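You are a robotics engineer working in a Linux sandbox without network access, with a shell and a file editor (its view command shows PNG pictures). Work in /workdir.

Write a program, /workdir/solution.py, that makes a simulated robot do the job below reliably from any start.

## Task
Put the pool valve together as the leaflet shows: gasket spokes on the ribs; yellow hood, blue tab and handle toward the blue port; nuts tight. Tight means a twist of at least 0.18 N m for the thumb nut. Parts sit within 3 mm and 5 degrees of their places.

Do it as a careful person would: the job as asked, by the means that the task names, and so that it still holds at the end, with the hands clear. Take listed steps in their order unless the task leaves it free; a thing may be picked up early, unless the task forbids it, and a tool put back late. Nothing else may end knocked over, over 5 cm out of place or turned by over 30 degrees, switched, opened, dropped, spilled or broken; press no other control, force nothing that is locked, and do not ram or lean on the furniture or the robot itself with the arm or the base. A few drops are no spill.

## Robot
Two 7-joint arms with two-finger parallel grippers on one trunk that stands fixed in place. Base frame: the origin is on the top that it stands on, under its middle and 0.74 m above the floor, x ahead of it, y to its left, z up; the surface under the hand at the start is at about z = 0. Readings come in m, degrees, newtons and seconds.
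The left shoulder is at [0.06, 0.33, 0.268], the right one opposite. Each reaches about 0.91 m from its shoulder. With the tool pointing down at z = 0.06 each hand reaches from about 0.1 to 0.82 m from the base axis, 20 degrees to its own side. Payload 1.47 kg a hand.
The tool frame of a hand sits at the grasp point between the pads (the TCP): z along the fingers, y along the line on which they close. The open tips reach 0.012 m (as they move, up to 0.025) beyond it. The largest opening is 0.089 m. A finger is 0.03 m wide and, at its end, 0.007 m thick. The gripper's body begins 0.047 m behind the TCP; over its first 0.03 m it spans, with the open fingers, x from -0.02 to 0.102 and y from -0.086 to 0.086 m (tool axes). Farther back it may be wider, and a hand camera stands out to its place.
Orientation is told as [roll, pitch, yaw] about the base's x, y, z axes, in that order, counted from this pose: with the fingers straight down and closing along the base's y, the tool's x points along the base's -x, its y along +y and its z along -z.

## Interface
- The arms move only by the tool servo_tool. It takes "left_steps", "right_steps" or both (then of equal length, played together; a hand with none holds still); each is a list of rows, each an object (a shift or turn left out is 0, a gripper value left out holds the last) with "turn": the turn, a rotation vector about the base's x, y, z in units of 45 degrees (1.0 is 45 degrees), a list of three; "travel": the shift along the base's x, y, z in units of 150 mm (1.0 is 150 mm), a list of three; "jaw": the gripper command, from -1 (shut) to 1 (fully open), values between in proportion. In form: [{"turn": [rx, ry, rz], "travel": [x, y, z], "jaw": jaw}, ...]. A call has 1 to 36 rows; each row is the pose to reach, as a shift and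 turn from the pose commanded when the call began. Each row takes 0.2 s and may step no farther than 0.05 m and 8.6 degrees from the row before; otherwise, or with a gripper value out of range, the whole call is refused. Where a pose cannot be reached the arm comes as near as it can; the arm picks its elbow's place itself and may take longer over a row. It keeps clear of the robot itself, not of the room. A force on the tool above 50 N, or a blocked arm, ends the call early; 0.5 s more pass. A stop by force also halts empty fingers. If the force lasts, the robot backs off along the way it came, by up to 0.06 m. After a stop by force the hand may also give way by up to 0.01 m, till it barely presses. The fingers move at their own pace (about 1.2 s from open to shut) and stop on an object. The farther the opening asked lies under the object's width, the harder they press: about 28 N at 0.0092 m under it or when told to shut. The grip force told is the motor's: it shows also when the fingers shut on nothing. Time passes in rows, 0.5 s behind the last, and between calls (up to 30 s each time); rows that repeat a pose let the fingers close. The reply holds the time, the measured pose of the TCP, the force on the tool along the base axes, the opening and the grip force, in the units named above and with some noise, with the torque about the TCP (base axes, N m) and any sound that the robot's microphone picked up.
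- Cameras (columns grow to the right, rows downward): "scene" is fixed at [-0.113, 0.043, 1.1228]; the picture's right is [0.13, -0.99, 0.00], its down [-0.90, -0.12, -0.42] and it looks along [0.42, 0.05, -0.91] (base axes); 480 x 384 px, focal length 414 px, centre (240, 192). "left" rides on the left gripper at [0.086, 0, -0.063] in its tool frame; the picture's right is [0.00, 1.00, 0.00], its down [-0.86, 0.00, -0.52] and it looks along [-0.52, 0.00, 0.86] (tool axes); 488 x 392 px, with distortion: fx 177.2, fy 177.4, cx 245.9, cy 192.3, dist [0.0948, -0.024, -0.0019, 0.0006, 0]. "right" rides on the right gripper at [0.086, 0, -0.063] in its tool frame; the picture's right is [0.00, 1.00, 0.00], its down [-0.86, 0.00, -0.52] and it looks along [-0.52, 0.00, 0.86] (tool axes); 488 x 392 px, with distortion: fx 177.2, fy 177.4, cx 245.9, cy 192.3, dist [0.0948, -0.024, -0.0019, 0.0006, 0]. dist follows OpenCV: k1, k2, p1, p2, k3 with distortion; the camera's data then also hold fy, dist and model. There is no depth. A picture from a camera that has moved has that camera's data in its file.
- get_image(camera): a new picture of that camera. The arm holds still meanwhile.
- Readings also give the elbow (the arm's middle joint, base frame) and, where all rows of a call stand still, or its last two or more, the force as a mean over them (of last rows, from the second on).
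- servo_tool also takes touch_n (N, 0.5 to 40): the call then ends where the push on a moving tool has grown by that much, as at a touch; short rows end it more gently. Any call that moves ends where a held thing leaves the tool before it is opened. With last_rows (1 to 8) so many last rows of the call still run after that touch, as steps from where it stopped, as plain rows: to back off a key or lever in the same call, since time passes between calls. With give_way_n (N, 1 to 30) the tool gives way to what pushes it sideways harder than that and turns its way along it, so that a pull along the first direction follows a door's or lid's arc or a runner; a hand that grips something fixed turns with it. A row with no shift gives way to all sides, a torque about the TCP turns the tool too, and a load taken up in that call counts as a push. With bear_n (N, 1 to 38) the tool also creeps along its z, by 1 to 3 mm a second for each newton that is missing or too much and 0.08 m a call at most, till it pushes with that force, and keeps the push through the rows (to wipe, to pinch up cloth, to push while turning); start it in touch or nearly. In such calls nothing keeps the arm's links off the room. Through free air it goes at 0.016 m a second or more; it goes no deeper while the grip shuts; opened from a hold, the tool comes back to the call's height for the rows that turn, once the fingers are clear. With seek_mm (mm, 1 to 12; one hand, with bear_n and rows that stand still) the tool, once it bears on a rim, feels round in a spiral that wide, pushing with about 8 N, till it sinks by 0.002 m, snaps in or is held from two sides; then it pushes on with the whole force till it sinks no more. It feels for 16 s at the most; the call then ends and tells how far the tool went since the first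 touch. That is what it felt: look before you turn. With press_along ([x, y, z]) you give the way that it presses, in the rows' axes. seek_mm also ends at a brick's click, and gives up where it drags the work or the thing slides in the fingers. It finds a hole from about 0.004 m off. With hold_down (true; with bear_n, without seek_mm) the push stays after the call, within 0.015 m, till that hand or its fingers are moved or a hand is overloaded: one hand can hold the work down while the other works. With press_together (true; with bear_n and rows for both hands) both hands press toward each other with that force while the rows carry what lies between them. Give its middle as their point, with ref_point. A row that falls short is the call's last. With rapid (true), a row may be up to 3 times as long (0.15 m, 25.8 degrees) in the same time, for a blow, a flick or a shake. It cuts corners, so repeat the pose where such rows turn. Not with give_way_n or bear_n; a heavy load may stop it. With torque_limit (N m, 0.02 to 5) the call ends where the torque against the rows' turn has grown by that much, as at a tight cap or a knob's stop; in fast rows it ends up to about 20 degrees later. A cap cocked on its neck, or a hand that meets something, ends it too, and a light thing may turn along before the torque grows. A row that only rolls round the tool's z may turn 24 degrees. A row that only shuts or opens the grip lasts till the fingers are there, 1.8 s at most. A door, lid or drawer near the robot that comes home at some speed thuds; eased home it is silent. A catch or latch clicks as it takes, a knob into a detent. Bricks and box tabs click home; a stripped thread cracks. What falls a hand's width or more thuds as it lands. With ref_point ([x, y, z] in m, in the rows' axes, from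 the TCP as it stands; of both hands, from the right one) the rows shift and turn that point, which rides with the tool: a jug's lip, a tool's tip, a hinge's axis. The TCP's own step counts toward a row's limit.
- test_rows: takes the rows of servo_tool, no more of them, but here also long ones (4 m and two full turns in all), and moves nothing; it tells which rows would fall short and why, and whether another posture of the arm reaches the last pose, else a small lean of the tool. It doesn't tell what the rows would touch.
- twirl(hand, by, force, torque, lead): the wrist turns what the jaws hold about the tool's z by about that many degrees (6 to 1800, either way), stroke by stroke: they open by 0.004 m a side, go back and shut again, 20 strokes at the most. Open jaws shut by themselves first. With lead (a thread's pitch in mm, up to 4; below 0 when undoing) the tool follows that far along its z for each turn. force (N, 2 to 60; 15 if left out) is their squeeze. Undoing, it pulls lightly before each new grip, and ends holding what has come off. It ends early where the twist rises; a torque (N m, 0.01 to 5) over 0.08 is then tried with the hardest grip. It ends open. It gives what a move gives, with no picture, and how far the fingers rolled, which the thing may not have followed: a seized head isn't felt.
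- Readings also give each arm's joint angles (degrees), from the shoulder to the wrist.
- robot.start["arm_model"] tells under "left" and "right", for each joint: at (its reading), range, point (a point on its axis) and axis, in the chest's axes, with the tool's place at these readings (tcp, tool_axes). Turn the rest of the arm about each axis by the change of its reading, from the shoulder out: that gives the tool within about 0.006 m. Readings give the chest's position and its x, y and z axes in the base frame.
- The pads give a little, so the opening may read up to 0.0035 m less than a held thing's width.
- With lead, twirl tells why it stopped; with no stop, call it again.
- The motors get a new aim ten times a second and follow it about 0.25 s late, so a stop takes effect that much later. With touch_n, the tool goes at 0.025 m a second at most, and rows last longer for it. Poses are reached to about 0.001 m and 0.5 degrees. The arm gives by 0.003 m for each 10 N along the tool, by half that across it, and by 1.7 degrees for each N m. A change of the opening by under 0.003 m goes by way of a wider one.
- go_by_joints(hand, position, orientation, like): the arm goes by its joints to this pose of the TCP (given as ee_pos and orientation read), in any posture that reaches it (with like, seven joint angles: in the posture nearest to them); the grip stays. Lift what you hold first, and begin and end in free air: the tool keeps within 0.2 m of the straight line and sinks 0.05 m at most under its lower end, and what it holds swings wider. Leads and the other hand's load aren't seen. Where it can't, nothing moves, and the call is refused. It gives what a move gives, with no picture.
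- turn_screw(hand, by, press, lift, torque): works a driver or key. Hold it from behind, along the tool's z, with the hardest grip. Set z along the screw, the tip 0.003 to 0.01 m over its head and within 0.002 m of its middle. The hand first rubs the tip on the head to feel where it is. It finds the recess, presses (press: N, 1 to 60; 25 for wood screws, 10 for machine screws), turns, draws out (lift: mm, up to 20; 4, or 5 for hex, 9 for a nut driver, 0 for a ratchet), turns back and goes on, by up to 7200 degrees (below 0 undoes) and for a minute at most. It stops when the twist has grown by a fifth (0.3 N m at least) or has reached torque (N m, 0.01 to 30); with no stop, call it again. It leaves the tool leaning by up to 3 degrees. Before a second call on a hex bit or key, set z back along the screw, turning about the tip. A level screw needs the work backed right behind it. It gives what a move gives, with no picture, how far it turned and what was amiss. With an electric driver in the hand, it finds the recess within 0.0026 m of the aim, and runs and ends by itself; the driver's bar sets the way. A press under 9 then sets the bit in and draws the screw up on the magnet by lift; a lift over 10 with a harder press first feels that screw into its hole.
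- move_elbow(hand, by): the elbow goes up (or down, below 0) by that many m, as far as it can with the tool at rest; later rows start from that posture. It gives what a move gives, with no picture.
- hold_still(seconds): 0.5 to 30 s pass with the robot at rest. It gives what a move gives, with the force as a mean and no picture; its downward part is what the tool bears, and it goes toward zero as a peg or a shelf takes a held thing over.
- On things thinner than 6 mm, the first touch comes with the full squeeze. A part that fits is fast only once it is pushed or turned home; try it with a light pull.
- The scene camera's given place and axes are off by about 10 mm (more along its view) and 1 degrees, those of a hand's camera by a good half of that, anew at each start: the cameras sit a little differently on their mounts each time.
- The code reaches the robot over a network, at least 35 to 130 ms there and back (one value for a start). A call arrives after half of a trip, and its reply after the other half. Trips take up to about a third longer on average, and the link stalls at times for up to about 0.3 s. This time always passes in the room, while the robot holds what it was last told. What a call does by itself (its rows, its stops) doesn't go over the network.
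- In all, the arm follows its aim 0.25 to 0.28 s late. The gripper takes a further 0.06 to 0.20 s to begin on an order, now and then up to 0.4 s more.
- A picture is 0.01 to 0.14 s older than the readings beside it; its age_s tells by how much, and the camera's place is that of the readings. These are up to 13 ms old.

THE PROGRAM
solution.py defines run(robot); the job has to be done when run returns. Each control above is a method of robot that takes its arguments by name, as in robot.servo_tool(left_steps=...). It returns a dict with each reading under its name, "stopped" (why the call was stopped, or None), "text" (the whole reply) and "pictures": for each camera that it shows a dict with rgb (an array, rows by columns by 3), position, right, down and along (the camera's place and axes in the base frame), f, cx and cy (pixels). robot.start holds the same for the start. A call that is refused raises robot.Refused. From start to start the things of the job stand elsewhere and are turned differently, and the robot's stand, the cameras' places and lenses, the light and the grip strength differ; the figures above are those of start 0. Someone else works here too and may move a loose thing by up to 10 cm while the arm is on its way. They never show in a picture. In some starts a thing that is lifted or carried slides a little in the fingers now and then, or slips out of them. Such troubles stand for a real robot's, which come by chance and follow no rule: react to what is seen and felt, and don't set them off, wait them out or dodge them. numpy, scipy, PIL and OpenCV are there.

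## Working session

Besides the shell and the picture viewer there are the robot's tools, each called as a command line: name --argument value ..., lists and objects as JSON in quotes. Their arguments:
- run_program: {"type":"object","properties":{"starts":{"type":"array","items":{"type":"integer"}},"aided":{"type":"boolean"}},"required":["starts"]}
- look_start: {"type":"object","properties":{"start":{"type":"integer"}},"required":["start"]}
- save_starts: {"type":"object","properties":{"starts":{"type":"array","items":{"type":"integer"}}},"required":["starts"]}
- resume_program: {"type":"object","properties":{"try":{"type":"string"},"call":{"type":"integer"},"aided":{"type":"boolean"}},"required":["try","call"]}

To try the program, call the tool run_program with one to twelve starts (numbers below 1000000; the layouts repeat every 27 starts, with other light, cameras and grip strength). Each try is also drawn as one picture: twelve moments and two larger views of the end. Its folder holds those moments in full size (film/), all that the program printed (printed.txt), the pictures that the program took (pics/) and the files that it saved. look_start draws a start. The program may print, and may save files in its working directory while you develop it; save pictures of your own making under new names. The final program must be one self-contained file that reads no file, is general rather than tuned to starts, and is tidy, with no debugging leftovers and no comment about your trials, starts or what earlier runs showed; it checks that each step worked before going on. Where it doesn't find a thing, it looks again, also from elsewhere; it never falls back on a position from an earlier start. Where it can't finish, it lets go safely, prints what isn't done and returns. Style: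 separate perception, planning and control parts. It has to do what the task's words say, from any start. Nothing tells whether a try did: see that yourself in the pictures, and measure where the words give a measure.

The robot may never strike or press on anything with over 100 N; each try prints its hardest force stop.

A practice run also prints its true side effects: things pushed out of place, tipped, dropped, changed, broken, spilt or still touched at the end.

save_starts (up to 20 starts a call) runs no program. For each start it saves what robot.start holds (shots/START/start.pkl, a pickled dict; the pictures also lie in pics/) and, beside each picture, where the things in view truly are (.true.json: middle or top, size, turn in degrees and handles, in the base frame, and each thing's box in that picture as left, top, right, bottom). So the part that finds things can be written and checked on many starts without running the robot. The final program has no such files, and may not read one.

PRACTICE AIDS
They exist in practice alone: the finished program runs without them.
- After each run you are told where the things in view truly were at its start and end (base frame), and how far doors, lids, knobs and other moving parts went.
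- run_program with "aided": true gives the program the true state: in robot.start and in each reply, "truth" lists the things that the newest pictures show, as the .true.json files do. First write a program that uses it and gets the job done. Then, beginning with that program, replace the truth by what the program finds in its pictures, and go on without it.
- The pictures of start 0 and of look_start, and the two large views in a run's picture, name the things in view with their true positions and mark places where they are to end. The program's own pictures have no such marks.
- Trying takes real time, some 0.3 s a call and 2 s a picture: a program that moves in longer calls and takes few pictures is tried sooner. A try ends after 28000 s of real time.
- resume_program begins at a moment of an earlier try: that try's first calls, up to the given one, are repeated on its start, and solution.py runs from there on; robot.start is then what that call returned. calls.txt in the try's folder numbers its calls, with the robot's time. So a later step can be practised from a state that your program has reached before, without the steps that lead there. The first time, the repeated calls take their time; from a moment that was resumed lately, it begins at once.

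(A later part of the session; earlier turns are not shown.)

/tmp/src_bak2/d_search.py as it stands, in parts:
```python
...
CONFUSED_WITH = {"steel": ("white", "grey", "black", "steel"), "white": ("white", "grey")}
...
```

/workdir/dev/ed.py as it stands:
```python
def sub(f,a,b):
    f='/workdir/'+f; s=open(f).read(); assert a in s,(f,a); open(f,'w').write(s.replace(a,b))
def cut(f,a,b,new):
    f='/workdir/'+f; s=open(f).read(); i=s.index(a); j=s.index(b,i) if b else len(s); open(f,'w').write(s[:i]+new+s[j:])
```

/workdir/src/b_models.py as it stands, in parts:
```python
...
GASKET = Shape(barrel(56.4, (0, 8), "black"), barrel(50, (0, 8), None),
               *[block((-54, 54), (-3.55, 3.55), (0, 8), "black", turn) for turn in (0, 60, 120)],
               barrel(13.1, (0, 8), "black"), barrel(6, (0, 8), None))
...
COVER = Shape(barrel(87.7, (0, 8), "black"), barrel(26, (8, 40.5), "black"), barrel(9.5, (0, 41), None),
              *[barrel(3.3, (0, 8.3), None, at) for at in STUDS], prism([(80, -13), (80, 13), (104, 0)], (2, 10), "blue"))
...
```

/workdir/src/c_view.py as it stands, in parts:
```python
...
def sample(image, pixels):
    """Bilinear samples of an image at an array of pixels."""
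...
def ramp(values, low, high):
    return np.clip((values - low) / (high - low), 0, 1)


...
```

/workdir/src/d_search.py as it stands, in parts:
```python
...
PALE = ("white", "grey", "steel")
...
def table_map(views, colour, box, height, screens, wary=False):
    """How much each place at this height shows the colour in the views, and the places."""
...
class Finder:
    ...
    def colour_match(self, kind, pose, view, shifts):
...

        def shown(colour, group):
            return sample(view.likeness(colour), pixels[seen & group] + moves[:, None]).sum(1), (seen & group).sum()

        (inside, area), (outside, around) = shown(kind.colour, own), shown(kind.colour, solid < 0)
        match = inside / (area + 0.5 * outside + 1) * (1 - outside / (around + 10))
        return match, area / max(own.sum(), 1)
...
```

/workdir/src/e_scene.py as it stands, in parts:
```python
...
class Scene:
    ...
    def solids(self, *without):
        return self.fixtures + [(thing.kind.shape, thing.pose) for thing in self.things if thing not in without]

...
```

```bash
cd /workdir && cat src/h_arm.py src/i_workplace.py
```

```text
# ======================================================================================
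# Control: one arm
# ======================================================================================


class Setback(Exception):
    """A step went wrong in a way that a fresh look and another try may mend."""


def spaced(start, waypoints, speed):
    """Poses for the rows of a move through waypoints, gentle at both ends; speed is in m/s."""
    poses = [start] + list(waypoints)
    costs = [max(np.linalg.norm(b.p - a.p) / (0.2 * speed), np.linalg.norm(turn_between(a.R, b.R)) / 8.2, 1e-6)
             for a, b in zip(poses, poses[1:])]
    marks = np.r_[0, np.cumsum(costs)]
    paces = np.ones(int(np.ceil(marks[-1])) + (marks[-1] > 2))
    paces[[0, -1]] = 0.5
    times = np.minimum(np.cumsum(paces) / paces.sum() * marks[-1], marks[-1])
    p, R = stack(poses)
    places = np.stack([np.interp(times, marks, axis) for axis in p.T], 1)
    return [Pose(*pose) for pose in zip(places, Slerp(marks, Rotation.from_matrix(R))(times).as_matrix())]


class Arm:
    """One arm with its gripper and camera, its latest readings and what it holds."""

    def __init__(self, robot, side):
        self.robot, self.side, self.camera, self.jaw = robot, side, Camera(), 1.0
        chest = Pose(robot.start["chest position"], np.array(robot.start["chest axes"]).T)
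        self.linkage = Linkage(robot.start["arm_model"][side], chest)
        self.outward = np.sign(self.linkage.shoulder[1])
        self.held = self.grip = None
        self.read(robot.start)

    def read(self, reply):
        reading = {name[len(self.side) + 1:]: value for name, value in reply.items() if name.startswith(self.side + "_")}
        self.tool = Pose(reading["ee_pos"], Rotation.from_euler("xyz", reading["orientation"], True).as_matrix() @ DOWN)
        self.gap, self.joints = max(reading["finger_gap"], 0.0), np.array(reading["joint angles"])
        self.force = np.array(reading.get("mean force", reading["contact_force"]))
        self.torque, self.stopped, self.text = np.array(reading["torque"]), reply["stopped"], reply["text"]
        if self.held:
            self.held.pose = self.tool @ self.grip.tool.inv
            if self.gap < max(0.5 * self.grip.width, self.grip.width - 0.009) or reading["gripper_force"] < 5:
                thing, self.held = self.held, None
                thing.astray = True
                raise Setback(f"the {thing.kind.name} slipped out of the fingers")
        return not self.stopped

    def play(self, poses, **options):
        """Runs rows to these poses, counted from where the tool is; False if something stopped them."""
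        origin = self.tool
        while poses:
            turns = np.array([turn_between(origin.R, pose.R) for pose in poses[:36]])
            count = int(np.cumprod(np.linalg.norm(turns, axis=1) < 170).sum())
            rows = [{"travel": ((pose.p - origin.p) / 0.15).tolist(), "turn": (turn / 45).tolist(), "jaw": self.jaw}
                    for pose, turn in zip(poses[:count], turns)]
            if not self.read(self.robot.servo_tool(**{self.side + "_steps": rows}, **options)):
                return False
            origin, poses = poses[count - 1], poses[count:]
        return True

    def move(self, *waypoints, speed=0.2, **options):
        return self.play(spaced(self.tool, waypoints, speed), **options)

    def roll(self, degrees, place, gap, **options):
        """Sets the fingers, then rolls the upright tool clockwise while it goes to a place; False if stopped."""
        self.aim_fingers(gap)
        rows = [{"travel": (share * (place - self.tool.p) / 0.15).tolist(), "turn": [0, 0, -share * degrees / 45],
                 "jaw": self.jaw} for share in np.linspace(0, 1, int(abs(degrees) / 23) + 2).tolist()]
        return self.read(self.robot.servo_tool(**{self.side + "_steps": rows}, **options))

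    def settle(self, pose, within=0.4 * MM):
        """Corrects what is left of the way to a pose."""
        for _ in range(3):
            shift, turn = self.tool.apart(pose)
            if shift > within or turn > 0.35:
                self.move(pose, speed=0.05)
        note("  settled", self.tool.p - pose.p, turn_between(pose.R, self.tool.R))

    def go_by_joints(self, pose, joints):
        angles = Rotation.from_matrix(pose.R @ DOWN).as_euler("xyz", True)
        try:
            return self.read(self.robot.go_by_joints(
                hand=self.side, position=pose.p.tolist(), orientation=angles.tolist(), like=joints.tolist()))
        except self.robot.Refused:
            return False

    def aim_fingers(self, gap):
        """Sets the opening that the fingers take during the next rows."""
        self.jaw = float(np.clip(2 * gap / FULL_GAP - 1, -1, 1))

    def set_fingers(self, gap):
        self.aim_fingers(gap)
        return self.play([self.tool])

    def clasp(self, thing, grip):
        """Shuts the fingers on a thing, which they centre between them; False if it is not there."""
        self.set_fingers(0.0)
        note("  clasp", thing.kind.name, self.gap, grip.width, self.force)
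        if not -4.5 * MM < self.gap - grip.width < 1.8 * MM:
            return False
        holds = thing.pose.inv @ self.tool
        self.held = thing
        self.grip = Grip(holds @ Pose(Y * holds.inv(grip.point)[1]), grip.point, grip.width, grip.opening)
        return True

    def let_go(self):
        self.held = None
        self.set_fingers(self.grip.opening)

    def rest(self, seconds=0.5):
        self.read(self.robot.hold_still(seconds=seconds))

    def look(self):
        self.rest()
        return View(self.robot.get_image(camera=self.side)["pictures"][self.side], self.camera, self.tool, self.gap)

# ======================================================================================
# Control: both arms, and looking about
# ======================================================================================


class Unfinished(Exception):
    """The job cannot go on."""


class Workplace:
    """Moves the arms among the things, and keeps the scene up to date."""

    def __init__(self, robot):
        self.robot = robot
        self.arms = [Arm(robot, side) for side in ("left", "right")]
        self.scene = Scene([arm.linkage.shoulder for arm in self.arms])

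    def other(self, arm):
        return self.arms[arm is self.arms[0]]

    def station(self, arm, heading, radius, height=0.3):
        """A pose on a circle round the arm's base, looking back toward it."""
        heading *= arm.outward
        return facing((*(arm.linkage.shoulder[:2] + polar(radius, heading)), height), heading + 180, 5)

    def parking(self, arm):
        poses = [self.station(arm, heading, 0.25) for heading in range(60, -31, -15)]
        return next((pose for pose in poses if self.scene.table.inside((pose @ CAMERA).p) > 0.1), poses[-1])

    def planner(self, arm, *without):
        """A planner for one arm, with the other one parked."""
        other = self.other(arm)
        parked = self.parking(other)
        cloud = arm_cloud(other.linkage, other.linkage.solve([parked])[0][0], parked, FULL_GAP)
        return Planner(arm.linkage, self.scene.solids(*without) + self.scene.walls() + [cloud], self.scene.table)

    def routes(self, thing, seat):
        return Routes({arm: self.planner(arm, thing) for arm in self.arms}, thing, seat)

    def travel(self, arm, goal, alone=True):
        """Swings a hand to a pose in free air; if it is to work alone, the other arm parks first."""
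        other = self.other(arm)
        if alone and other.tool.apart(self.parking(other))[0] > 0.03:
            self.travel(other, self.parking(other), alone=False)
        obstacles = self.scene.solids(arm.held) + self.scene.walls() + [
            arm_cloud(other.linkage, other.joints, other.tool, other.gap)]
        load = arm.grip.tool.inv(arm.held.kind.shape.corners[::3]) if arm.held else np.zeros((0, 3))
        gap = arm.gap if arm.held else max(arm.gap, (arm.jaw + 1) / 2 * FULL_GAP)
        plan = swing(arm.linkage, arm.tool, goal, gap, load, obstacles, RESTS_TOP)
        if plan is None or goal.tilt < 110 or hand_clearances([goal], gap, obstacles)[0] < 0:
            raise Setback(f"the {arm.side} arm has no clear way")
        way, joints = plan
        if arm.linkage.posture_gap(arm.joints, joints[0]) > 1 and not arm.held:
            arm.move(way[0])
            if arm.go_by_joints(way[-2].shifted(Z * max(0, 0.25 - way[-2].p[2])), joints[1]):
                way = way[-2:]
        arm.move(*way, speed=0.24)
        note("travel", arm.side, goal, np.round(arm.tool.apart(goal), 4), arm.joints.round(), joints[1].round(), arm.stopped)
        shift, turn = arm.tool.apart(goal)
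        if shift > 0.008 or turn > 4:
            raise Setback(f"the {arm.side} arm did not get to its pose")

    def look_from(self, arm, poses, alone=True):
        """A list with the view from the easiest of some poses; empty if the arm gets to none."""
        pose = self.planner(arm).best_look(poses)
        if pose is None:
            return []
        arm.aim_fingers(FULL_GAP)
        try:
            self.travel(arm, pose, alone)
        except Setback:
            return []
        return [arm.look()]

    def sweep(self):
        """Views of the whole table; each hand goes outward only as far as it has seen the table reach."""
        views = []
        for arm in sorted(self.arms, key=lambda arm: arm.outward * arm.tool.p[1]):
            own = [View(self.robot.start["pictures"][arm.side], arm.camera, arm.tool, arm.gap)]
            for heading in (-30, 5, 40):
                pose = self.station(arm, heading, 0.4)
                if heading < 0 or self.scene.table.inside((pose @ CAMERA).p) > 0.12:
                    self.travel(arm, pose, alone=False)
                    own.append(arm.look())
                    arm.camera.find_mount(own)
                    arm.camera.learn_tint(own)
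                    self.scene.table = Table(views + own, self.scene.solids())
            views += own
            self.travel(arm, self.parking(arm), alone=False)
        return views

    def circle(self, arm, centre):
        """Near views of a place from four sides."""
        out = centre - arm.linkage.shoulder
        heading, views = np.degrees(np.arctan2(out[1], out[0])) + 180, []
        for turn, pitch in ((135, 0), (45, -15), (-45, 10), (-135, 25))[::int(arm.outward)]:
            views += self.look_from(arm, [aimed_at(centre, 0.19, heading + turn * share, tip)
                                          for share in (1, 1.15) for tip in (pitch, 15, 30)])
        return views

    def look_over(self, place, distance):
        """Views of a place from two sides, by the nearer arm if it can get there."""
        for arm in sorted(self.arms, key=lambda arm: np.linalg.norm(place - arm.linkage.shoulder)):
            out = place - arm.linkage.shoulder
            heading, views = np.degrees(np.arctan2(out[1], out[0])) + 180, []
            for side in (-1, 1):
                views += self.look_from(arm, [aimed_at(place, distance, heading + side * turn, pitch)
                                              for pitch in (10, -10, 25) for turn in (60, 30, 100)])
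            if views:
                return views
        return []

    def find(self, name, near=()):
        """Looks for a missing thing round the places `near`, then round the valve, then all over the table."""
        scene, kind, best = self.scene, KINDS[name], (FAINT, None)
        low, high = scene.table.span
        spread = [np.array([x, y, 0.0]) for x in (0.45, 0.2) for y in np.linspace(low + 0.2, high - 0.2, 5)]
        known = [*near, *(body.pose.p for body in scene.all("body"))]
        for place in known + sorted(spread, key=lambda place: np.linalg.norm(place - (known + spread)[0])):
            views = self.look_over(np.array([*place[:2], 0.06 * scene.over_valve(place)]), 0.26)
            rating, pose = max(scene.sightings(views, kind, place), key=lambda sighting: sighting[0], default=(0, None))
            note("find", name, place, rating, pose)
            if rating > 0.7 * FAINT:
                thing = Thing(kind, pose)
                closer = self.look_over(thing.middle, 0.16 + kind.shape.radius / 2) if rating < kind.sure else []
                if closer:
                    rating = scene.track(thing, *closer) * scene.trust(kind, thing.pose)
                best = max(best, (rating, thing), key=lambda sighting: sighting[0])
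            if best[0] > kind.sure:
                break
        if best[1] is None:
            raise Unfinished(f"the {name} is nowhere to be seen")
        scene.things.append(best[1])

    def survey(self):
        """Finds the valve body, sets the cameras right by it, and finds the parts."""
        scene, views = self.scene, self.sweep()
        scene.take_stock(views, ("leaflet", "body"))
        for name in scene.missing(("leaflet", "body")):
            self.find(name)
        centre = scene.one("body").pose((0, 0, 0.07))
        close = [view for arm in self.arms[::-1] for view in self.circle(arm, centre)]
        note("calibrated", scene.calibrate(close), scene.one("body").pose)
        views += close
        scene.refit(scene.one("leaflet"), views)
        scene.table = Table(views, scene.solids())
        scene.take_stock(views)

    def close_in(self, arm, thing, grip):
        """Looks at a thing from beside and from over its grip; False if it turns out to lie otherwise than supposed."""
        over = drawn_back(thing.pose @ grip.tool, HOVER)
        j7 = arm.linkage.solve([over])[0][0, 6]
        views = self.look_from(arm, [over @ upright(0, 0, -0.01, -turn * np.sign(j7 + 1e-6))
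                                     for turn in (80, 55, -80, -55) if abs(abs(j7) - turn) < 165])
        arm.aim_fingers(FULL_GAP)
        self.travel(arm, over)
        if self.scene.track(thing, *views, arm.look()) < FAINT:
            thing.astray = True
            raise Setback(f"the {thing.kind.name} is not where it was seen")
        shift, turn = over.apart(drawn_back(thing.pose @ grip.tool, HOVER))
        return shift < 0.015 and turn < 10 and np.isfinite(self.planner(arm, thing).pick_costs(thing, [grip])[0])

    def regard(self, arm, *helpers, way=-Z):
        """Corrects by a look how the held thing sits in the fingers, where it may have slid or swung.

        A small shift is taken to lie mostly along `way`. Gives the share of the edges that were found.
        """
        thing, across = arm.held, unit(np.cross(arm.tool.R[:, 1], way))
        axes = np.c_[across, arm.tool.R[:, 1], np.cross(across, arm.tool.R[:, 1])]
        finder = self.scene.finder([looker.look() for looker in (arm, *helpers)], thing)
        shape, pivot = thing.kind.shape, thing.pose(arm.grip.point)
        pose, support = fit(shape, thing.pose, finder.views, stiffness((0.5, 0.3, 2, 0.7, 2, 0.7), axes), finder.screens, THOROUGH)
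        guesses = [thing.pose.shifted(-slide * MM * Z).turned(rotation(axes[:, 1], swing), pivot)
                   for slide, swing in ((0, 0), (5, 0), (10, 0), (2, -10), (2, 10))]
        slid, firmer = max((fit(shape, guess, finder.views, stiffness((4, 0.3, 4, 1, 8, 1), axes), finder.screens, THOROUGH)
                            for guess in guesses), key=lambda result: result[1])
        note("  regard", thing.kind.name, pose, support, (pose.p - thing.pose.p) @ axes * 1e3, turn_between(thing.pose.R, pose.R) @ axes)
        note("   loose", thing.kind.name, slid, firmer, (slid.p - thing.pose.p) @ axes * 1e3, turn_between(thing.pose.R, slid.R) @ axes)
        thing.pose = slid if firmer > 1.2 * support else pose
        arm.grip.tool = thing.pose.inv @ arm.tool
        return max(support, firmer)

    def judge(self, views, thing, seat, *limits):
        """Whether the views show a part on its seat; if not, notes where it seems to be."""
        rating, pose = self.scene.finder(views, thing).sight(thing.kind, thing.pose, stiffness((2, 2, 3, 2, 2, 5)), THOROUGH)
        note("INSPECT", thing.kind.name, rating, pose, np.multiply(seat.miss(pose), (1e3, 1)), len(views))
        good = rating > FAINT and seat.fits(pose, *limits)
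        if not good and len(views) > 1:
            thing.pose = thing.kind.canonical(pose)
        return good

    def inspect(self, arm, thing, seat):
        """Whether a part sits on its seat; where the first look leaves doubt, a second one decides."""
        arm.set_fingers(FULL_GAP)
        views = [arm.look()]
        if self.judge(views, thing, seat, 0.003, 2.5):
            return True
        views += self.look_from(arm, [facing((*seat.pose.p[:2], 0.2), arm.tool.yaw + 180 + turn)
                                      for turn in (90, -90, 60, -60, 130, -130)])
        return self.judge(views, thing, seat)
```

```bash
cd /workdir && cat src/j_job.py; cat dev/devtail.py dev/build.py dev/show.sh dev/t5.py
```

```text
# ======================================================================================
# Control: the job
# ======================================================================================

THREAD_PITCH = 0.001
NUT_TORQUE, LEAST_TORQUE = 0.28, 0.22
HEADROOM = 0.025
VALVE_TOP = 0.155
MOST_TURNS = 30


def twist_reached(reason):
    """The twist that a twirl has put on, by the reason that it gives for stopping."""
    slipping = re.search(r"at about ([\d.]+) N m", reason or "")
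    return NUT_TORQUE if "torque asked" in (reason or "") else float(slipping[1]) if slipping else 0.0


class Fitter:
    """Takes the parts one by one and fits them to the valve.

    It is `shaken` after a setback, and the valve is `jolted` after an insertion that did not succeed.
    """

    def __init__(self, robot):
        self.robot, self.place = robot, Workplace(robot)
        self.scene, self.arms, self.seats = self.place.scene, self.place.arms, []
        self.shaken = self.jolted = False

    def grasp(self, arm, thing, grip):
        """Brings the fingers in from over a grip, and shuts them."""
        goal, thing.views = thing.pose @ grip.tool, []
        if arm.tool.apart(drawn_back(goal, HOVER))[0] > 0.025:
            raise Setback(f"the {thing.kind.name} is not in front of the fingers")
        arm.aim_fingers(grip.opening)
        arm.move(drawn_back(goal, HOVER - 0.01), speed=0.01)
        if arm.move(drawn_back(goal, 0.012), touch_n=4):
            arm.settle(drawn_back(goal, 0.012), 0.6 * MM)
            arm.move(goal, touch_n=4)
        note("  at grip", (arm.tool.p - goal.p) * 1e3, arm.stopped)
        if arm.tool.apart(goal)[0] > grip.spare or not arm.clasp(thing, grip):
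            thing.misses.append(goal)
            arm.set_fingers(max(grip.opening, arm.gap + 0.004))
            arm.move(drawn_back(arm.tool, HOVER), speed=0.08)
            raise Setback(f"the fingers missed the {thing.kind.name}")

    def part_for(self, seat):
        name = seat.kind.name
        if not self.scene.loose(name):
            self.place.find(name)
        return min(self.scene.loose(name), key=lambda thing: np.linalg.norm(thing.middle - seat.pose.p))

    def fetch(self, part, seat):
        """Takes up the part for a seat, or first what lies on top of it."""
        thing = (self.scene.riders(part) + [part])[0]
        routes = self.place.routes(thing, seat if thing is part else None)
        pick = routes.best_pick({arm: np.linalg.norm(thing.middle - arm.tool.p) / 2 for arm in self.arms})
        if pick is None:
            thing.astray = True
            raise Setback(f"there is no way to take the {thing.kind.name} as it seems to lie")
        arm, grip = pick
        ready = self.place.close_in(arm, thing, grip)
        if thing is part and seat.fits(part.pose):
            self.confirm(arm, part, seat)
        elif ready:
            self.grasp(arm, thing, grip)

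    def lift(self, arm, seat):
        """Takes the held thing clear of what it lay on, or back out of its seat."""
        thing = arm.held
        if seat and seat.engages(thing.pose):
            out = ((seat.goals[0].p + seat.back - thing.pose.p) @ seat.way) * seat.way
            arm.move(arm.tool.shifted(out), touch_n=15)
        clear = (VALVE_TOP if self.scene.over_valve(thing.middle) else RESTS_TOP) + HEADROOM
        rise = clear - thing.corners[:, 2].min()
        if rise > 0.005:
            arm.move(arm.tool.shifted(Z * min(0.01, rise / 2)), arm.tool.shifted(rise * Z), speed=0.08)

    def withdraw(self, arm, height):
        arm.move(arm.tool.shifted(Z * max(0.03, height - arm.tool.p[2])), speed=0.1)

    def hand_over(self, giver, leg):
        thing, taker = giver.held, self.place.other(giver)
        self.place.travel(giver, leg.goal @ giver.grip.tool)
        self.place.regard(giver)
        taker.aim_fingers(FULL_GAP)
        self.place.travel(taker, drawn_back(thing.pose @ leg.taken.tool, HOVER), alone=False)
        self.place.regard(giver, taker)
        self.grasp(taker, thing, leg.taken)
        giver.let_go()
        giver.move(drawn_back(giver.tool, HOVER), speed=0.1)

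    def set_down(self, arm, goal):
        self.place.travel(arm, goal.shifted((RESTS_TOP + HEADROOM) * Z) @ arm.grip.tool)
        self.place.regard(arm)
        arm.move(goal @ arm.grip.tool, touch_n=4)
        thing = arm.held
        arm.let_go()
        thing.pose, thing.doubts = thing.kind.canonical(thing.pose), min(thing.doubts, 1)
        self.withdraw(arm, 0.12)

    def line_up(self, arm, seat, goal):
        """Brings the held part to the start of its way in."""
        start = goal.shifted(seat.back)
        self.place.travel(arm, start.shifted(HEADROOM * Z) @ arm.grip.tool)
        if self.place.regard(arm, way=seat.way) < 0.27 and not arm.held.doubts:
            arm.held.doubts = 2
            raise Setback(f"the {seat.kind.name} is not held as planned")
        arm.move(start @ arm.grip.tool, speed=0.05)
        arm.settle(start @ arm.grip.tool)

    def insert(self, arm, seat, goal):
        """Pushes the held part home; where it catches, looks whether it slid and feels for the way."""
        along = seat.way.tolist()

        def left():
            note("  insert", (arm.held.pose.p - goal.p) * 1e3, turn_between(goal.R, arm.held.pose.R), arm.force, arm.stopped)
            return (goal.p - arm.held.pose.p) @ seat.way

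        def look():
            self.place.regard(arm, way=seat.way)

        def seek():
            arm.play([arm.tool], bear_n=8, seek_mm=4, press_along=along)

        def twist():
            widest = 90 * MM / seat.kind.shape.radius * 2
            turns = widest * np.sin(np.linspace(0, 2 * np.pi, 25))
            arm.play([arm.tool.turned(rotation(seat.way, turn), arm.held.pose.p) for turn in turns], bear_n=5, press_along=along)

        def start_over(higher):
            start = goal.shifted(seat.back + higher * MM * Z) @ arm.grip.tool
            arm.move(arm.tool.shifted(((start.p - arm.tool.p) @ seat.way) * seat.way), start, speed=0.03)
            arm.settle(start)

        remedies = [look, seek, twist, seek] if seat.kind.period == 360 else [look, seek]
        if seat.kind.name == "pin":
            remedies = [partial(start_over, higher) for higher in (2, -2, 4, -4, 6)]
        for remedy in [None] + remedies:
            if remedy:
                remedy()
            if left() >= 2.5 * MM:
                arm.move(arm.tool.shifted(seat.way * (left() + 0.002)), touch_n=4)
            if left() < 2.5 * MM:
                return
        arm.held.doubts += 1
        raise Setback(f"the {seat.kind.name} did not go in")

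    def tighten(self, nut, seat):
        """Runs a nut down its stud in long light strokes and twirls it tight; gives the arm that did it."""
        place = seat.pose((0, 0, 0.03))
        tools = [facing(place, yaw) for yaw in range(0, 360, 30)]
        costs = {arm: self.place.planner(arm, nut).costs(tools, 0.04, HOVER * Z) for arm in self.arms}
        arm = min(self.arms, key=lambda arm: costs[arm].min() + np.linalg.norm(place - arm.tool.p))
        tool = tools[costs[arm].argmin()]
        arm.aim_fingers(0.04)
        self.place.travel(arm, drawn_back(tool, 0.04))
        nut.astray = True
        if not arm.move(tool, touch_n=4):
            raise Setback("the fingers met something beside a nut")
        arm.settle(tool)
        for _ in range(8):
            arm.roll(-165 - arm.joints[6], place + THREAD_PITCH / 2 * Z, 0.033)
            free = arm.roll(340, place - THREAD_PITCH / 2 * Z, 0.0215, torque_limit=0.1)
            note("  stroke", arm.tool, arm.gap, arm.force, arm.joints.round())
            if arm.gap < 0.0225:
                raise Setback("there is no nut on the stud")
            if not free:
                break
        for _ in range(4):
            reply = self.robot.twirl(hand=arm.side, by=900, force=15, torque=NUT_TORQUE, lead=THREAD_PITCH / MM)
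            arm.read(reply)
            arm.aim_fingers(arm.gap)
            note("  twirl", arm.tool, reply["fingers rolled"], reply["strokes"], arm.stopped, arm.gap)
            if twist_reached(arm.stopped) >= LEAST_TORQUE and arm.gap > 0.028:
                nut.astray, nut.pose = False, seat.pose
                self.withdraw(arm, 0.17)
                return arm
        raise Setback("a nut did not become tight")

    def confirm(self, arm, part, seat):
        """Finishes a part that lies on its seat, and checks it there."""
        if seat.kind.name == "nut":
            arm = self.tighten(part, seat)
        if not self.place.inspect(arm, part, seat):
            raise Setback(f"the {seat.kind.name} does not sit right")
        seat.part, part.placed, self.jolted = part, True, False

    def carry_on(self, arm, seat):
        """Takes the held thing one leg further."""
        thing = arm.held
        own_seat = seat if thing.kind is seat.kind else None
        self.lift(arm, own_seat)
        leg = self.place.routes(thing, own_seat).next_leg(arm, arm.grip)
        if leg is None:
            raise Unfinished(f"the {thing.kind.name} cannot be brought to its place")
        if leg.taken:
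            self.hand_over(arm, leg)
        elif not leg.seat:
            self.set_down(arm, leg.goal)
        else:
            self.line_up(arm, seat, leg.goal)
            self.jolted = True
            self.insert(arm, seat, leg.goal)
            arm.let_go()
            self.withdraw(arm, 0.17 if seat.kind.name == "nut" else 0.195)
            thing.pose = Pose(seat.pose.p, leg.goal.R)
            self.confirm(arm, thing, seat)

    def recover(self):
        """After a setback: frees the empty hands, and looks for what has gone astray."""
        for arm in self.arms:
            if not arm.held and arm.tool.p[2] < 0.18:
                arm.set_fingers(min(arm.gap + 0.01, FULL_GAP))
                self.withdraw(arm, 0.2)
        for thing in [thing for thing in self.scene.things if thing.astray]:
            self.scene.forget(thing)
            self.place.find(thing.kind.name, [thing.middle])
        self.shaken = False

    def review(self, seat):
        """Checks that a failed insertion has left the part before it on its seat."""
        self.jolted = False
        views = self.place.look_over(seat.pose.p, 0.17)
        if views and not self.place.judge(views, seat.part, seat):
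            seat.part.placed, seat.part = False, None

    def advance(self, seat):
        """Does the next thing toward filling a seat."""
        holder = next((arm for arm in self.arms if arm.held), None)
        before = self.seats[self.seats.index(seat) - 1]
        if self.shaken:
            self.recover()
        elif holder:
            self.carry_on(holder, seat)
        elif self.jolted and before.part and seat.kind.name in ("cover", "pin"):
            self.review(before)
        else:
            part = self.part_for(seat)
            if seat.kind.name == "nut" and seat.engages(part.pose) and part.pose.tilt < 20:
                self.confirm(None, part, seat)
            else:
                self.fetch(part, seat)

    def unfilled(self):
        return [seat for seat in self.seats if not seat.part]

    def assemble(self):
        self.place.survey()
        self.seats = seats_on(self.scene.one("body").pose)
        while self.unfilled():
            seat = self.unfilled()[0]
            seat.turns += 1
            if seat.turns > MOST_TURNS:
                raise Unfinished(f"too many setbacks with the {seat.kind.name}")
            try:
                self.advance(seat)
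            except Setback as setback:
                print(f"Setback: {setback}.")
                note("SETBACK", setback)
                self.shaken = True

    def leave(self):
        """Puts down what a hand still holds, and takes both hands clear."""
        for arm in self.arms:
            try:
                if arm.held:
                    self.lift(arm, None)
                    leg = self.place.routes(arm.held, None).next_leg(arm, arm.grip)
                    if leg:
                        self.set_down(arm, leg.goal)
                    else:
                        arm.move(arm.tool.shifted(-Z * arm.held.corners[:, 2].min()), touch_n=4)
                        arm.let_go()
                if arm.tool.p[2] < 0.28:
                    self.withdraw(arm, 0.3)
            except Setback as setback:
                print(f"Setback: {setback}.")


def run(robot):
    fitter = Fitter(robot)
    try:
        fitter.assemble()
        print("The valve is assembled.")
    except (Unfinished, Setback, robot.Refused) as reason:
        names = [seat.kind.name for seat in fitter.unfilled()] or ["any part"]
        print(f"Stopped: {reason}. Not fitted: {', '.join(names)}.")
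    fitter.leave()


# ---- development only ----
import pickle, time, traceback
_CLOCK = [0.0]; _STEP = [0.0]
def _ps(a):
    if isinstance(a, Pose): return '(%.1f %.1f %.1f y%.1f t%.1f)' % (*(a.p * 1e3), a.yaw, a.tilt)
    if isinstance(a, (float, np.floating)): return '%.4g' % a
    if isinstance(a, np.ndarray): return np.array2string(a, precision=4 if np.abs(a).max(initial=0) < 1 else 2, suppress_small=True, max_line_width=300)
    return str(a)
_TRUTH = []
def note(*a):
    extra = ''
    poses = [x for x in a if isinstance(x, Pose)]
    if len(a) > 1 and isinstance(a[1], str) and a[1] in KINDS and poses:
        mid = poses[0](KINDS[a[1]].shape.middle)
        c = [t for t in _TRUTH if t['name'].split()[-1] == a[1]]
        if c:
            t = min(c, key=lambda t: np.linalg.norm(t['centre'] - mid))
            extra = '| err %s true y%.0f t%.0f' % (np.round((mid - t['centre']) * 1e3, 1), t['yaw'], t['tilt'])
    print('%6.1f' % _CLOCK[0], *[_ps(x) for x in a], extra, file=_NOTES, flush=True)
_NOTES = open('notes.txt', 'w')
class _Recorder:
    def __init__(s, robot):
        s._r = robot; s.start = robot.start; s.Refused = robot.Refused; s._f = open('log.pkl', 'wb'); s._n = 0
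        _CLOCK[0] = _STEP[0] = robot.start['clock']
        pickle.dump(('start', {}, dict(robot.start)), s._f)
    def __getattr__(s, name):
        def call(**kw):
            s._n += 1
            if _CLOCK[0] - _STEP[0] > globals().get('CAP', 330): raise SystemError('step too long')
            try: r = getattr(s._r, name)(**kw)
            except s.Refused as e:
                pickle.dump((name, kw, 'REFUSED ' + str(e)), s._f); s._f.flush(); note('REFUSED', s._n, name, e); raise
            pickle.dump((name, kw, dict(r)), s._f); s._f.flush()
            _CLOCK[0] = r.get('clock', _CLOCK[0])
            if name == 'get_image':
                note('  picture', s._n, kw['camera'])
                t = r.get('truth') or []
                _TRUTH[:] = t.get('things', []) if isinstance(t, dict) else t
            elif r.get('stopped') or 'sound' in r.get('text', ''): note('   call', s._n, name, r.get('stopped'), [l for l in r['text'].split('\n') if 'sound' in l])
            return r
        return call
_run = run
def run(robot):
    t = time.time(); c = time.process_time()
    try: _run(_Recorder(robot))
    except Exception: print(traceback.format_exc()[-700:]); traceback.print_exc(file=_NOTES)
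    note('END real', time.time() - t, 'cpu', time.process_time() - c); print('END clock %.0f real %.0f' % (_CLOCK[0], time.time() - t))
def _save_state(F, name):
    sc = F.scene
    pickle.dump(dict(things=[(t.kind.name, t.pose.p, t.pose.R, t.placed) for t in sc.things], table=dict(vars(sc.table)),
                     cams=[(a.camera.mount.p, a.camera.mount.R, a.camera.table_tint) for a in F.place.arms],
                     model=F.robot.start['arm_model']), open(name, 'wb'))
def _load_state(F, name):
    S = pickle.load(open(name, 'rb')); sc = F.scene
    for n, p, R, placed in S['things']:
        t = Thing(KINDS[n], Pose(p, R)); t.placed = placed; sc.things.append(t)
    sc.table = Table.__new__(Table); vars(sc.table).update(S['table']); vars(sc.table).setdefault('clutter_distances', sc.table.rest_distances)
    for a, (p, R, tint) in zip(F.place.arms, S['cams']): a.camera.mount, a.camera.table_tint = Pose(p, R), tint
_advance = Fitter.advance
def _advance_saving(F, seat):
    if globals().get('RESUME') and not getattr(F, '_resumed', False):
        F._resumed = True
        for s in F.seats:
            near = [t for t in F.scene.all(s.kind.name) if t.placed and np.linalg.norm(t.pose.p - s.pose.p) < 0.01]
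            if near: s.part = near[0]
        seat.turns = 0; return
    index = F.seats.index(seat)
    if index >= globals().get('STOP_AT', 99): raise SystemError('stop')
    if seat.turns == 1: _save_state(F, 'state_%d.pkl' % F.robot._n); note('STEP', index, seat.kind.name, 'after call', F.robot._n); F._since = _CLOCK[0]
    _STEP[0] = getattr(F, '_since', 0) or F.robot.start['clock']
    _advance(F, seat)
Fitter.advance = _advance_saving
if globals().get('SKIP_SCREW'):
    def _no_tighten(F, nut, seat): return min(F.arms, key=lambda a: np.linalg.norm(a.tool.p - seat.pose.p))
    Fitter.tighten = _no_tighten
    _inspect = Workplace.inspect
    Workplace.inspect = lambda W, arm, thing, seat: seat.kind.name == 'nut' or _inspect(W, arm, thing, seat)
if globals().get('RESUME'):
    _init = Fitter.__init__
    def _init2(F, robot):
        robot.start = dict(robot.start); robot.start.setdefault('arm_model', pickle.load(open(RESUME, 'rb'))['model'])
        robot._n = int(RESUME.split('_')[-1][:-4])
        _init(F, robot); _load_state(F, RESUME)
    Fitter.__init__ = _init2; Workplace.survey = lambda s: None
import glob,sys,re
src=''.join(open(f).read()+'\n' for f in sorted(glob.glob('/workdir/src/[a-z]_*.py')))
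if 'final' in sys.argv:
    import ast
    lines=src.split('\n'); drop=set()
    for n in ast.walk(ast.parse(src)):
        if isinstance(n,ast.Expr) and isinstance(n.value,ast.Call) and getattr(n.value.func,'id','')=='note': drop|=set(range(n.lineno-1,n.end_lineno))
    src='\n'.join(l for i,l in enumerate(lines) if i not in drop).rstrip()+'\n'
else:
    for extra in sys.argv[1:]:
        if extra.startswith('resume='):
            run,call=extra[7:].split(':'); src+='RESUME=%r\n'%glob.glob(f'/workdir/runs/{run}*/state_{call}.pkl')[0]
        elif extra=='noscrew': src+='SKIP_SCREW=True\n'
        elif extra.startswith('cap='): src+='CAP=%s\n'%extra[4:]
        elif extra.startswith('stop='): src+='STOP_AT=%s\n'%extra[5:]
        else: src+=open(extra).read()
    src+=open('/workdir/dev/devtail.py').read()
compile(src,'solution.py','exec'); open('/workdir/solution.py','w').write(src); print(len(src.split('\n')),'lines')
#!/bin/bash
# show.sh RUN [from-pattern] : the notes, shortened
f=$(ls -d /workdir/runs/$1*/ | tail -1)notes.txt
sed -n "/${2:-STEP}/,\$p" $f | grep -v "picture\|stock\| call .*changed by as much" | sed -E 's/stopped in row [0-9]+ \([a-z]+ hand\): //; s/the force on the tool changed by as much as was asked/TOUCH/; s/; the commanded pose.*(got|one)//; s/ +/ /g; s/\[ /[/g; s/ None//' | grep -v "${3:-zzzz}" | cut -c1-${W:-230}
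from t4 import *
LOUD[0]='-v' in sys.argv
ims=[]
for n in (10,5,18,11):
    t0=time.process_time()
    st,arms,V=survey_views(f'008_start{n}')
    for s,a in arms.items(): a.camera.find_mount(V[s][:4]); a.camera.learn_tint(V[s][:4])
    sc=Scene([a.linkage.shoulder for a in arms.values()]); views=V['left'][:4]+V['right'][:4]; close=V['left'][4:8]+V['right'][-4:] if n!=10 else []
    sc.table=Table(views,sc.solids()); sc.take_stock(views,('leaflet','body'))
    print(n,'body',ps(sc.one('body').pose),sc.table.span)
    if close: print(sc.calibrate(close),ps(sc.one('body').pose))
    views+=close; sc.refit(sc.one('leaflet'),views); sc.table=Table(views,sc.solids()); sc.take_stock(views)
    print(compare(sc,n),'cpu',time.process_time()-t0)
    m=table_map(views,'steel',WORK_AREA,0.01,[(t.kind.shape,t.pose) for t in sc.things if t.kind.name not in('pin','washer','spring')]+sc.fixtures,0.003)[0]
    ims.append((cv2.merge([m*255.,(sc.table.rest_distances==0)*255.,(sc.table.inside(table_grid(WORK_AREA,MAP_STEP))>0.03)*80.])).astype(np.uint8)[::-1,::-1])
mont(ims,'/tmp/a.png',2,1.6)
```

```bash
cd /workdir && diff /tmp/src_bak2/c_view.py src/c_view.py; diff /tmp/src_bak2/d_search.py src/d_search.py; cat dev/t19.py dev/t18.py dev/eng.py dev/t4.py; ls runs
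```

```text
122,123c122,123
<                 "red": red, "blue": blue, "grey": neutral, "steel": neutral, "brass": np.maximum(gold, glare), "yellow": gold,
<                 "white": neutral * ramp(light, -0.6, -0.15),
---
>                 "red": red, "blue": blue, "grey": neutral, "brass": np.maximum(gold, glare), "yellow": gold,
>                 "steel": neutral * ramp(light, -0.85, -0.5), "white": neutral * ramp(light, -0.6, -0.15),
12c12
< CONFUSED_WITH = {"steel": ("white", "grey", "black", "steel"), "white": ("white", "grey")}
---
> PALE = ("white", "grey", "steel")
78c78
<         screens = [(shape, at) for shape, at in self.screens if kind.colour != "white" or shape not in (GASKET, COVER)]
---
>         screens = [(shape, at) for shape, at in self.screens if not kind.shape.small or shape not in (GASKET, COVER) or floor]
141a142,145
>         lowest = pose(kind.shape.corners)[:, 2].min() - floor
>         if kind.shape.small:
>             afloat = min(abs(lowest - support) for support in ([0] if floor else kind.supports))
>             factor = (1 - 0.3 * ramp(afloat, 2 * MM, 6 * MM)) * ramp(lowest, -0.015, -0.004)
143,146c147,149
<             afloat = abs(pose(kind.shape.corners)[:, 2].min() - floor)
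<             factor = (1 - 0.3 * ramp(afloat, 2 * MM, 6 * MM)) * (1 if pose.tilt < 30 else 0.85 if pose.tilt < 70 else 0.95)
<         alike = [(shape, at) for shape, at in self.screens if shape.solids[0].colour in CONFUSED_WITH.get(kind.colour, ())]
<         if alike:
---
>             factor *= 1 if pose.tilt < 30 else 0.85 if pose.tilt < 70 else 0.95
>         alike = [(shape, at) for shape, at in self.screens if shape.solids[0].colour in PALE]
>         if alike and kind.shape.small and kind.colour in PALE and not floor:
160c163,165
<         floors = {floor, self.floor_under(place, floor + RESTS_TOP)} if kind.shape.small else {floor}
---
>         floors = {floor}
>         if kind.shape.small:
>             floors = {self.floor_under(place, floor + RESTS_TOP)} | (floors if floor < RESTS_TOP else set())
from t18 import *
sc=F.scene; sc.things=[t for t in sc.things if t.kind.name!='pin']
for t in sc.things:
    if t.kind.name=='nut' and abs(t.pose.p[0]-t.pose.p[1]-0.24)<0.01: t.pose=t.pose.shifted(np.array([0,0,-1]))
for run in ('017','018'):
    V=[v for v in views(run) if 955<v.clock<1100 and (run=='018' or v.clock>985)]
    for a,b in zip(V[::2],V[1::2]):
        t0=time.time(); pl=np.array([0.34,0.1,0]); S=sorted(sc.sightings([a,b],KINDS['pin'],pl),key=lambda s:-s[0])
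        print(run,a.n,[(round(r,2),np.round(p(PIN.middle)*1e3).tolist(),round(p.tilt)) for r,p in S[:3]],'%.1f'%(time.time()-t0))
from eng import *
F,_=state('016',508)
def views(run,first=508):
    L=load(run); out=[]
    for i,(n,kw,r) in enumerate(L):
        if n=='get_image': v=view_at(F,L,i+first,first); v.n=i+first; v.clock=L[i-1][2]['clock']; out.append(v)
    return out
if __name__=='__main__':
    V=[v for v in views('017') if 985<v.clock<1035]; ims=[]
    for v in V[:2]+V[4:6]:
        c=v.project(np.array([0.34,0.1,0.09])); b=[max(0,int(c[0]-100)),max(0,int(c[1]-90)),int(c[0]+100),int(c[1]+90)]
        ims.append(overlay(v,[],2,box=b))
        red,cool,light=cv2.split(v.tints()-v.camera.table_tint)
        for m in (v.likeness('steel'),v.likeness('steel')*ramp(light,-0.7,-0.3)):
            ims.append(cv2.resize(cv2.merge([(255*m[b[1]:b[3],b[0]:b[2]]).astype(np.uint8)]*3),None,fx=2,fy=2)[::-1,::-1])
    mont(ims,'/tmp/a.png',3,1.0)
import glob,json,sys,time,pickle
sys.path.append('/workdir/dev')
for _f in sorted(glob.glob('/workdir/src/[a-z]_*.py')): exec(compile(open(_f).read(),_f,'exec'))
from mont import mont
np.set_printoptions(suppress=True,linewidth=200,precision=2)
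def tp(r,s): return Pose(r[s+'_ee_pos'],Rotation.from_euler('xyz',r[s+'_orientation'],degrees=True).as_matrix()@np.diag([-1,1,-1]))
def ps(p): return '(%.1f %.1f %.1f y%.1f t%.1f)'%(*(p.p*1e3),p.yaw,p.tilt)
def overlay(v,items,scale=5,pad=12,box=None,gamma=0.8,rot=True,screens=(),dot=14):
    T=[Trace(s,p,v,screens,2) for s,p in items]; px=np.vstack([t.pixels for t in T]+[np.zeros((0,2))])
    if box is None:
        if not len(px): return np.zeros((50,50,3),np.uint8)
        box=[*np.maximum(px.min(0)-pad,0).astype(int),*np.minimum(px.max(0)+pad,v.size).astype(int)]
    im=(255*(v.image[box[1]:box[3],box[0]:box[2],::-1]/255)**gamma).astype(np.uint8)
    if scale>50: scale=scale/max(im.shape)
    im=cv2.resize(im,None,fx=scale,fy=scale,interpolation=cv2.INTER_CUBIC)
    for p in px:
        q=((p-box[:2]+0.5)*scale-0.5); cv2.circle(im,tuple((q*16).astype(int)),dot,(0,255,0),-1,cv2.LINE_AA,4)
    return im[::-1,::-1].copy() if rot else im
FULL=[0,0,488,392]
NAMES={'spoked gasket':'gasket','valve rotor':'rotor','thrust washer':'washer','valve spring':'spring','valve cover':'cover','thumb nut':'nut','valve handle':'handle','handle pin':'pin','leaflet':'leaflet'}
def truth(n):
    T={}
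    for f in glob.glob(f'/workdir/shots/{n}/pics/*.true.json'):
        for t in json.load(open(f))['things']: T[t['name'],tuple(t['centre'])]=t
    return list(T.values())
def note(*a):
    def f(a):
        if isinstance(a,Pose): return ps(a)
        if isinstance(a,(float,np.floating)): return '%.4g'%a
        if isinstance(a,np.ndarray): return np.array2string(a,precision=4 if np.abs(a).max(initial=0)<1 else 2,suppress_small=True,max_line_width=300)
        return str(a)
    if LOUD[0]: print(*[f(x) for x in a],flush=True)
LOUD=[True]
def load(run):
    f=open(glob.glob(f'/workdir/runs/{run}*/log.pkl')[0],'rb'); L=[]
    while True:
        try: L.append(pickle.load(f))
        except EOFError: return L
def all_truth(n):
    T={}
    for m in (n%27,n%27+27):
        for t in truth(m): T.setdefault((t['name'],tuple(np.round(t['centre'],2))),t)
    return list(T.values())
def compare(scene,n):
    T=all_truth(n); out=[]
    for th in scene.things:
        c=[t for t in T if NAMES.get(t['name'])==th.kind.name]
        if c:
            t=min(c,key=lambda t:np.linalg.norm(t['centre']-th.middle)); out.append('%s %.0f/%.0f'%(th.kind.name[:4],1e3*np.linalg.norm(t['centre']-th.middle),th.pose.tilt-t['tilt']))
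    return ' '.join(out)+' MISSING '+str(scene.missing())
def state(run,call):
    """A Fitter with the saved state, its arms as after that call, and the log."""
    L=load(run); S=pickle.load(open(glob.glob(f'/workdir/runs/{run}*/state_{call}.pkl')[0],'rb'))
    class R: start=dict(L[0][2],arm_model=S['model'])
    F=Fitter(R); sc=F.scene
    for n,p,Rm,placed in S['things']:
        t=Thing(KINDS[n],Pose(p,Rm)); t.placed=placed; sc.things.append(t)
    sc.table=Table.__new__(Table); vars(sc.table).update(S['table'])
    for a,(p,Rm,tint) in zip(F.place.arms,S['cams']): a.camera.mount,a.camera.table_tint=Pose(p,Rm),tint
    return F,L
def view_at(F,L,n,first=0):
    nm,kw,r=L[n-first]; a=F.place.arms[kw['camera']=='right']; a.read(L[n-first-1][2])
    v=View(r['pictures'][a.side],a.camera,a.tool,a.gap); v.truth=r.get('truth'); return v
from eng import *
def survey_views(run):
    L=load(run); st=L[0][2]
    class R: start=st
    arms={s:Arm(R,s) for s in ('left','right')}
    V={s:[View(st['pictures'][s],a.camera,a.tool,a.gap)] for s,a in arms.items()}
    for nm,kw,r in L[1:]:
        if isinstance(r,str): continue
        if nm=='get_image':
            a=arms[kw['camera']]; V[a.side].append(View(r['pictures'][a.side],a.camera,a.tool,a.gap))
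        else:
            for a in arms.values():
                if a.side+'_ee_pos' in r: a.read(r)
    return st,arms,V
if __name__=='__main__':
    st,arms,V=survey_views('008_start10')
    for s,a in arms.items(): a.camera.find_mount(V[s][:4]); a.camera.learn_tint(V[s][:4]); print(a.camera.table_tint,(CAMERA.inv@a.camera.mount).p*1e3)
    ims=[]
    for s in V:
        for v in V[s][1:3]:
            t=v.tints()-v.camera.table_tint
            ims+=[v.image[::-1,::-1,::-1].astype(np.uint8),(cv2.merge([v.likeness('blue'),v.likeness('beige'),v.likeness('table')])[::-1,::-1]*255).astype(np.uint8)]
    mont(ims,'/tmp/a.png',4,0.8)
003_start0
004_start0
005_start16
006_start12
007_start22
008_start10
008_start11
008_start18
008_start5
009_start0
010_start0
011_start0
012_start0
013_start0
014_start0
015_start0
016_start0
017_start0
018_start0
```

```bash
cd /workdir && cat > /tmp/e4.py <<'EOF'
import sys; sys.path.append('/workdir/dev')
from ed import *
sub('src/c_view.py','''"red": red, "blue": blue, "grey": neutral, "brass": np.maximum(gold, glare), "yellow": gold,
                "steel": neutral * ramp(light, -0.85, -0.5), "white"''','''"red": red, "blue": blue, "grey": neutral, "steel": neutral, "brass": np.maximum(gold, glare), "yellow": gold,
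                "shiny": neutral * ramp(light, -0.85, -0.5), "white"''')
sub('src/d_search.py','''PALE = ("white", "grey", "steel")
''','''CONFUSED_WITH = {"steel": ("white", "grey", "black", "steel"), "white": ("white", "grey")}


def shade(kind, height):
    """The colour that tells a thing from its ground; up on the black cover only the pin's shine does."""
    return "shiny" if kind.name == "pin" and height > 0.085 else kind.colour
''')
sub('src/d_search.py','''        screens = [(shape, at) for shape, at in self.screens if not kind.shape.small or shape not in (GASKET, COVER) or floor]
        shown, grid = table_map(self.views, kind.colour, box''','''        screens = [(shape, at) for shape, at in self.screens if kind.colour != "white" or shape not in (GASKET, COVER)]
        shown, grid = table_map(self.views, shade(kind, height), box''')
sub('src/d_search.py','''        def shown(colour, group):
            return sample(view.likeness(colour), pixels[seen & group] + moves[:, None]).sum(1), (seen & group).sum()

        (inside, area), (outside, around) = shown(kind.colour, own), shown(kind.colour, solid < 0)
''','''        def shown(group):
            likeness = view.likeness(shade(kind, centre[2]))
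            return sample(likeness, pixels[seen & group] + moves[:, None]).sum(1), (seen & group).sum()

        (inside, area), (outside, around) = shown(own), shown(solid < 0)
''')
sub('src/d_search.py','''if shape.solids[0].colour in PALE]
        if alike and kind.shape.small and kind.colour in PALE and not floor:''','''if shape.solids[0].colour in CONFUSED_WITH.get(kind.colour, ())]
        if alike and not floor:''')
EOF
python3 /tmp/e4.py && cd dev && export OPENBLAS_NUM_THREADS=1 && (python3 t5.py > /tmp/t5.out 2>&1 &) ; python3 t19.py; sleep 45; cat /tmp/t5.out
```

```text
017 555 [(np.float64(0.66), [301.0, 134.0, 100.0], 88), (np.float64(0.3), [277.0, 84.0, 97.0], 100)] 1.5
017 561 [(np.float64(0.34), [333.0, 46.0, 98.0], 99), (np.float64(0.22), [345.0, 13.0, 100.0], 99), (np.float64(0.2), [387.0, 111.0, 97.0], 100)] 3.1
017 567 [(np.float64(0.69), [301.0, 133.0, 100.0], 88), (np.float64(0.3), [384.0, 109.0, 99.0], 100)] 1.8
017 573 [(np.float64(0.37), [328.0, 58.0, 98.0], 101), (np.float64(0.21), [379.0, 88.0, 97.0], 100), (np.float64(0.2), [407.0, 92.0, 97.0], 101)] 3.1
017 579 [(np.float64(0.45), [296.0, 118.0, 111.0], 87), (np.float64(0.39), [320.0, 150.0, 98.0], 100)] 2.5
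017 585 [(np.float64(0.62), [300.0, 134.0, 99.0], 97), (np.float64(0.45), [292.0, 110.0, 99.0], 99)] 2.1
017 591 [(np.float64(0.37), [327.0, 51.0, 98.0], 100), (np.float64(0.28), [404.0, 163.0, 17.0], 91), (np.float64(0.18), [406.0, 98.0, 97.0], 100)] 3.9
018 528 [(np.float64(0.44), [340.0, 135.0, 98.0], 100), (np.float64(0.31), [384.0, 110.0, 98.0], 98), (np.float64(0.28), [342.0, 53.0, 98.0], 99)] 3.7
018 534 [(np.float64(0.51), [320.0, 43.0, 99.0], 98), (np.float64(0.25), [405.0, 93.0, 98.0], 99), (np.float64(0.25), [452.0, -68.0, 18.0], 90)] 3.0
018 542 [(np.float64(0.58), [341.0, 156.0, 98.0], 99), (np.float64(0.51), [280.0, 70.0, 97.0], 100), (np.float64(0.37), [297.0, 113.0, 99.0], 101)] 3.1
018 548 [(np.float64(0.52), [271.0, 78.0, 98.0], 100), (np.float64(0.25), [323.0, 147.0, 99.0], 101), (np.float64(0.22), [388.0, 92.0, 98.0], 100)] 3.1
018 555 [(np.float64(0.41), [341.0, 136.0, 100.0], 99), (np.float64(0.28), [384.0, 90.0, 98.0], 100), (np.float64(0.25), [450.0, -70.0, 6.0], 100)] 3.7
018 561 [(np.float64(0.52), [326.0, 48.0, 98.0], 99), (np.float64(0.36), [348.0, 13.0, 99.0], 100), (np.float64(0.27), [405.0, 93.0, 98.0], 100)] 3.4
018 567 [(np.float64(0.52), [325.0, 46.0, 99.0], 100), (np.float64(0.26), [451.0, -71.0, 7.0], 100), (np.float64(0.25), [405.0, 93.0, 98.0], 100)] 2.8
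10 body (290.9 -45.0 1.6 y-90.5 t0.8) (np.float64(-0.7119999999999999), np.float64(0.6120000000000013))
leaf 630/4 cove 12/5 roto 9/0 gask 2/0 hand 6/-3 nut 5/0 nut 6/180 nut 6/179 nut 7/179 spri 305/1 pin 187/12 MISSING ['washer'] cpu 21.238089158
5 body (243.1 199.9 3.5 y-90.3 t0.2) (np.float64(-0.45599999999999963), np.float64(0.8360000000000015))
0.5188441041611694 (240.0 200.0 -0.0 y-90.0 t0.0)
leaf 10/3 cove 18/2 roto 1/1 gask 1/1 hand 1/-0 nut 1/0 nut 1/1 nut 2/1 nut 1/1 spri 1/0 pin 1/-0 wash 1/1 MISSING [] cpu 15.260435372
18 body (341.5 101.5 4.1 y-90.1 t0.6) (np.float64(-0.5719999999999997), np.float64(0.7520000000000014))
0.45899256482235845 (340.1 100.0 0.0 y-90.0 t0.0)
leaf 4/1 cove 1/0 roto 1/-0 gask 2/-4 hand 1/1 nut 3/1 nut 1/1 nut 1/1 nut 2/0 wash 1/-2 pin 1/-2 spri 1/2 MISSING [] cpu 13.738584920999998
11 body (286.9 -248.4 3.2 y-90.2 t0.9) (np.float64(-0.84), np.float64(0.40400000000000114))
0.4293302753965004 (289.9 -250.0 -0.0 y-90.1 t0.0)
leaf 4/1 cove 1/0 roto 2/0 gask 3/-5 hand 2/-0 nut 2/0 nut 1/0 nut 1/0 nut 2/0 wash 1/1 spri 1/1 pin 1/-4 MISSING [] cpu 18.796730986999997
```

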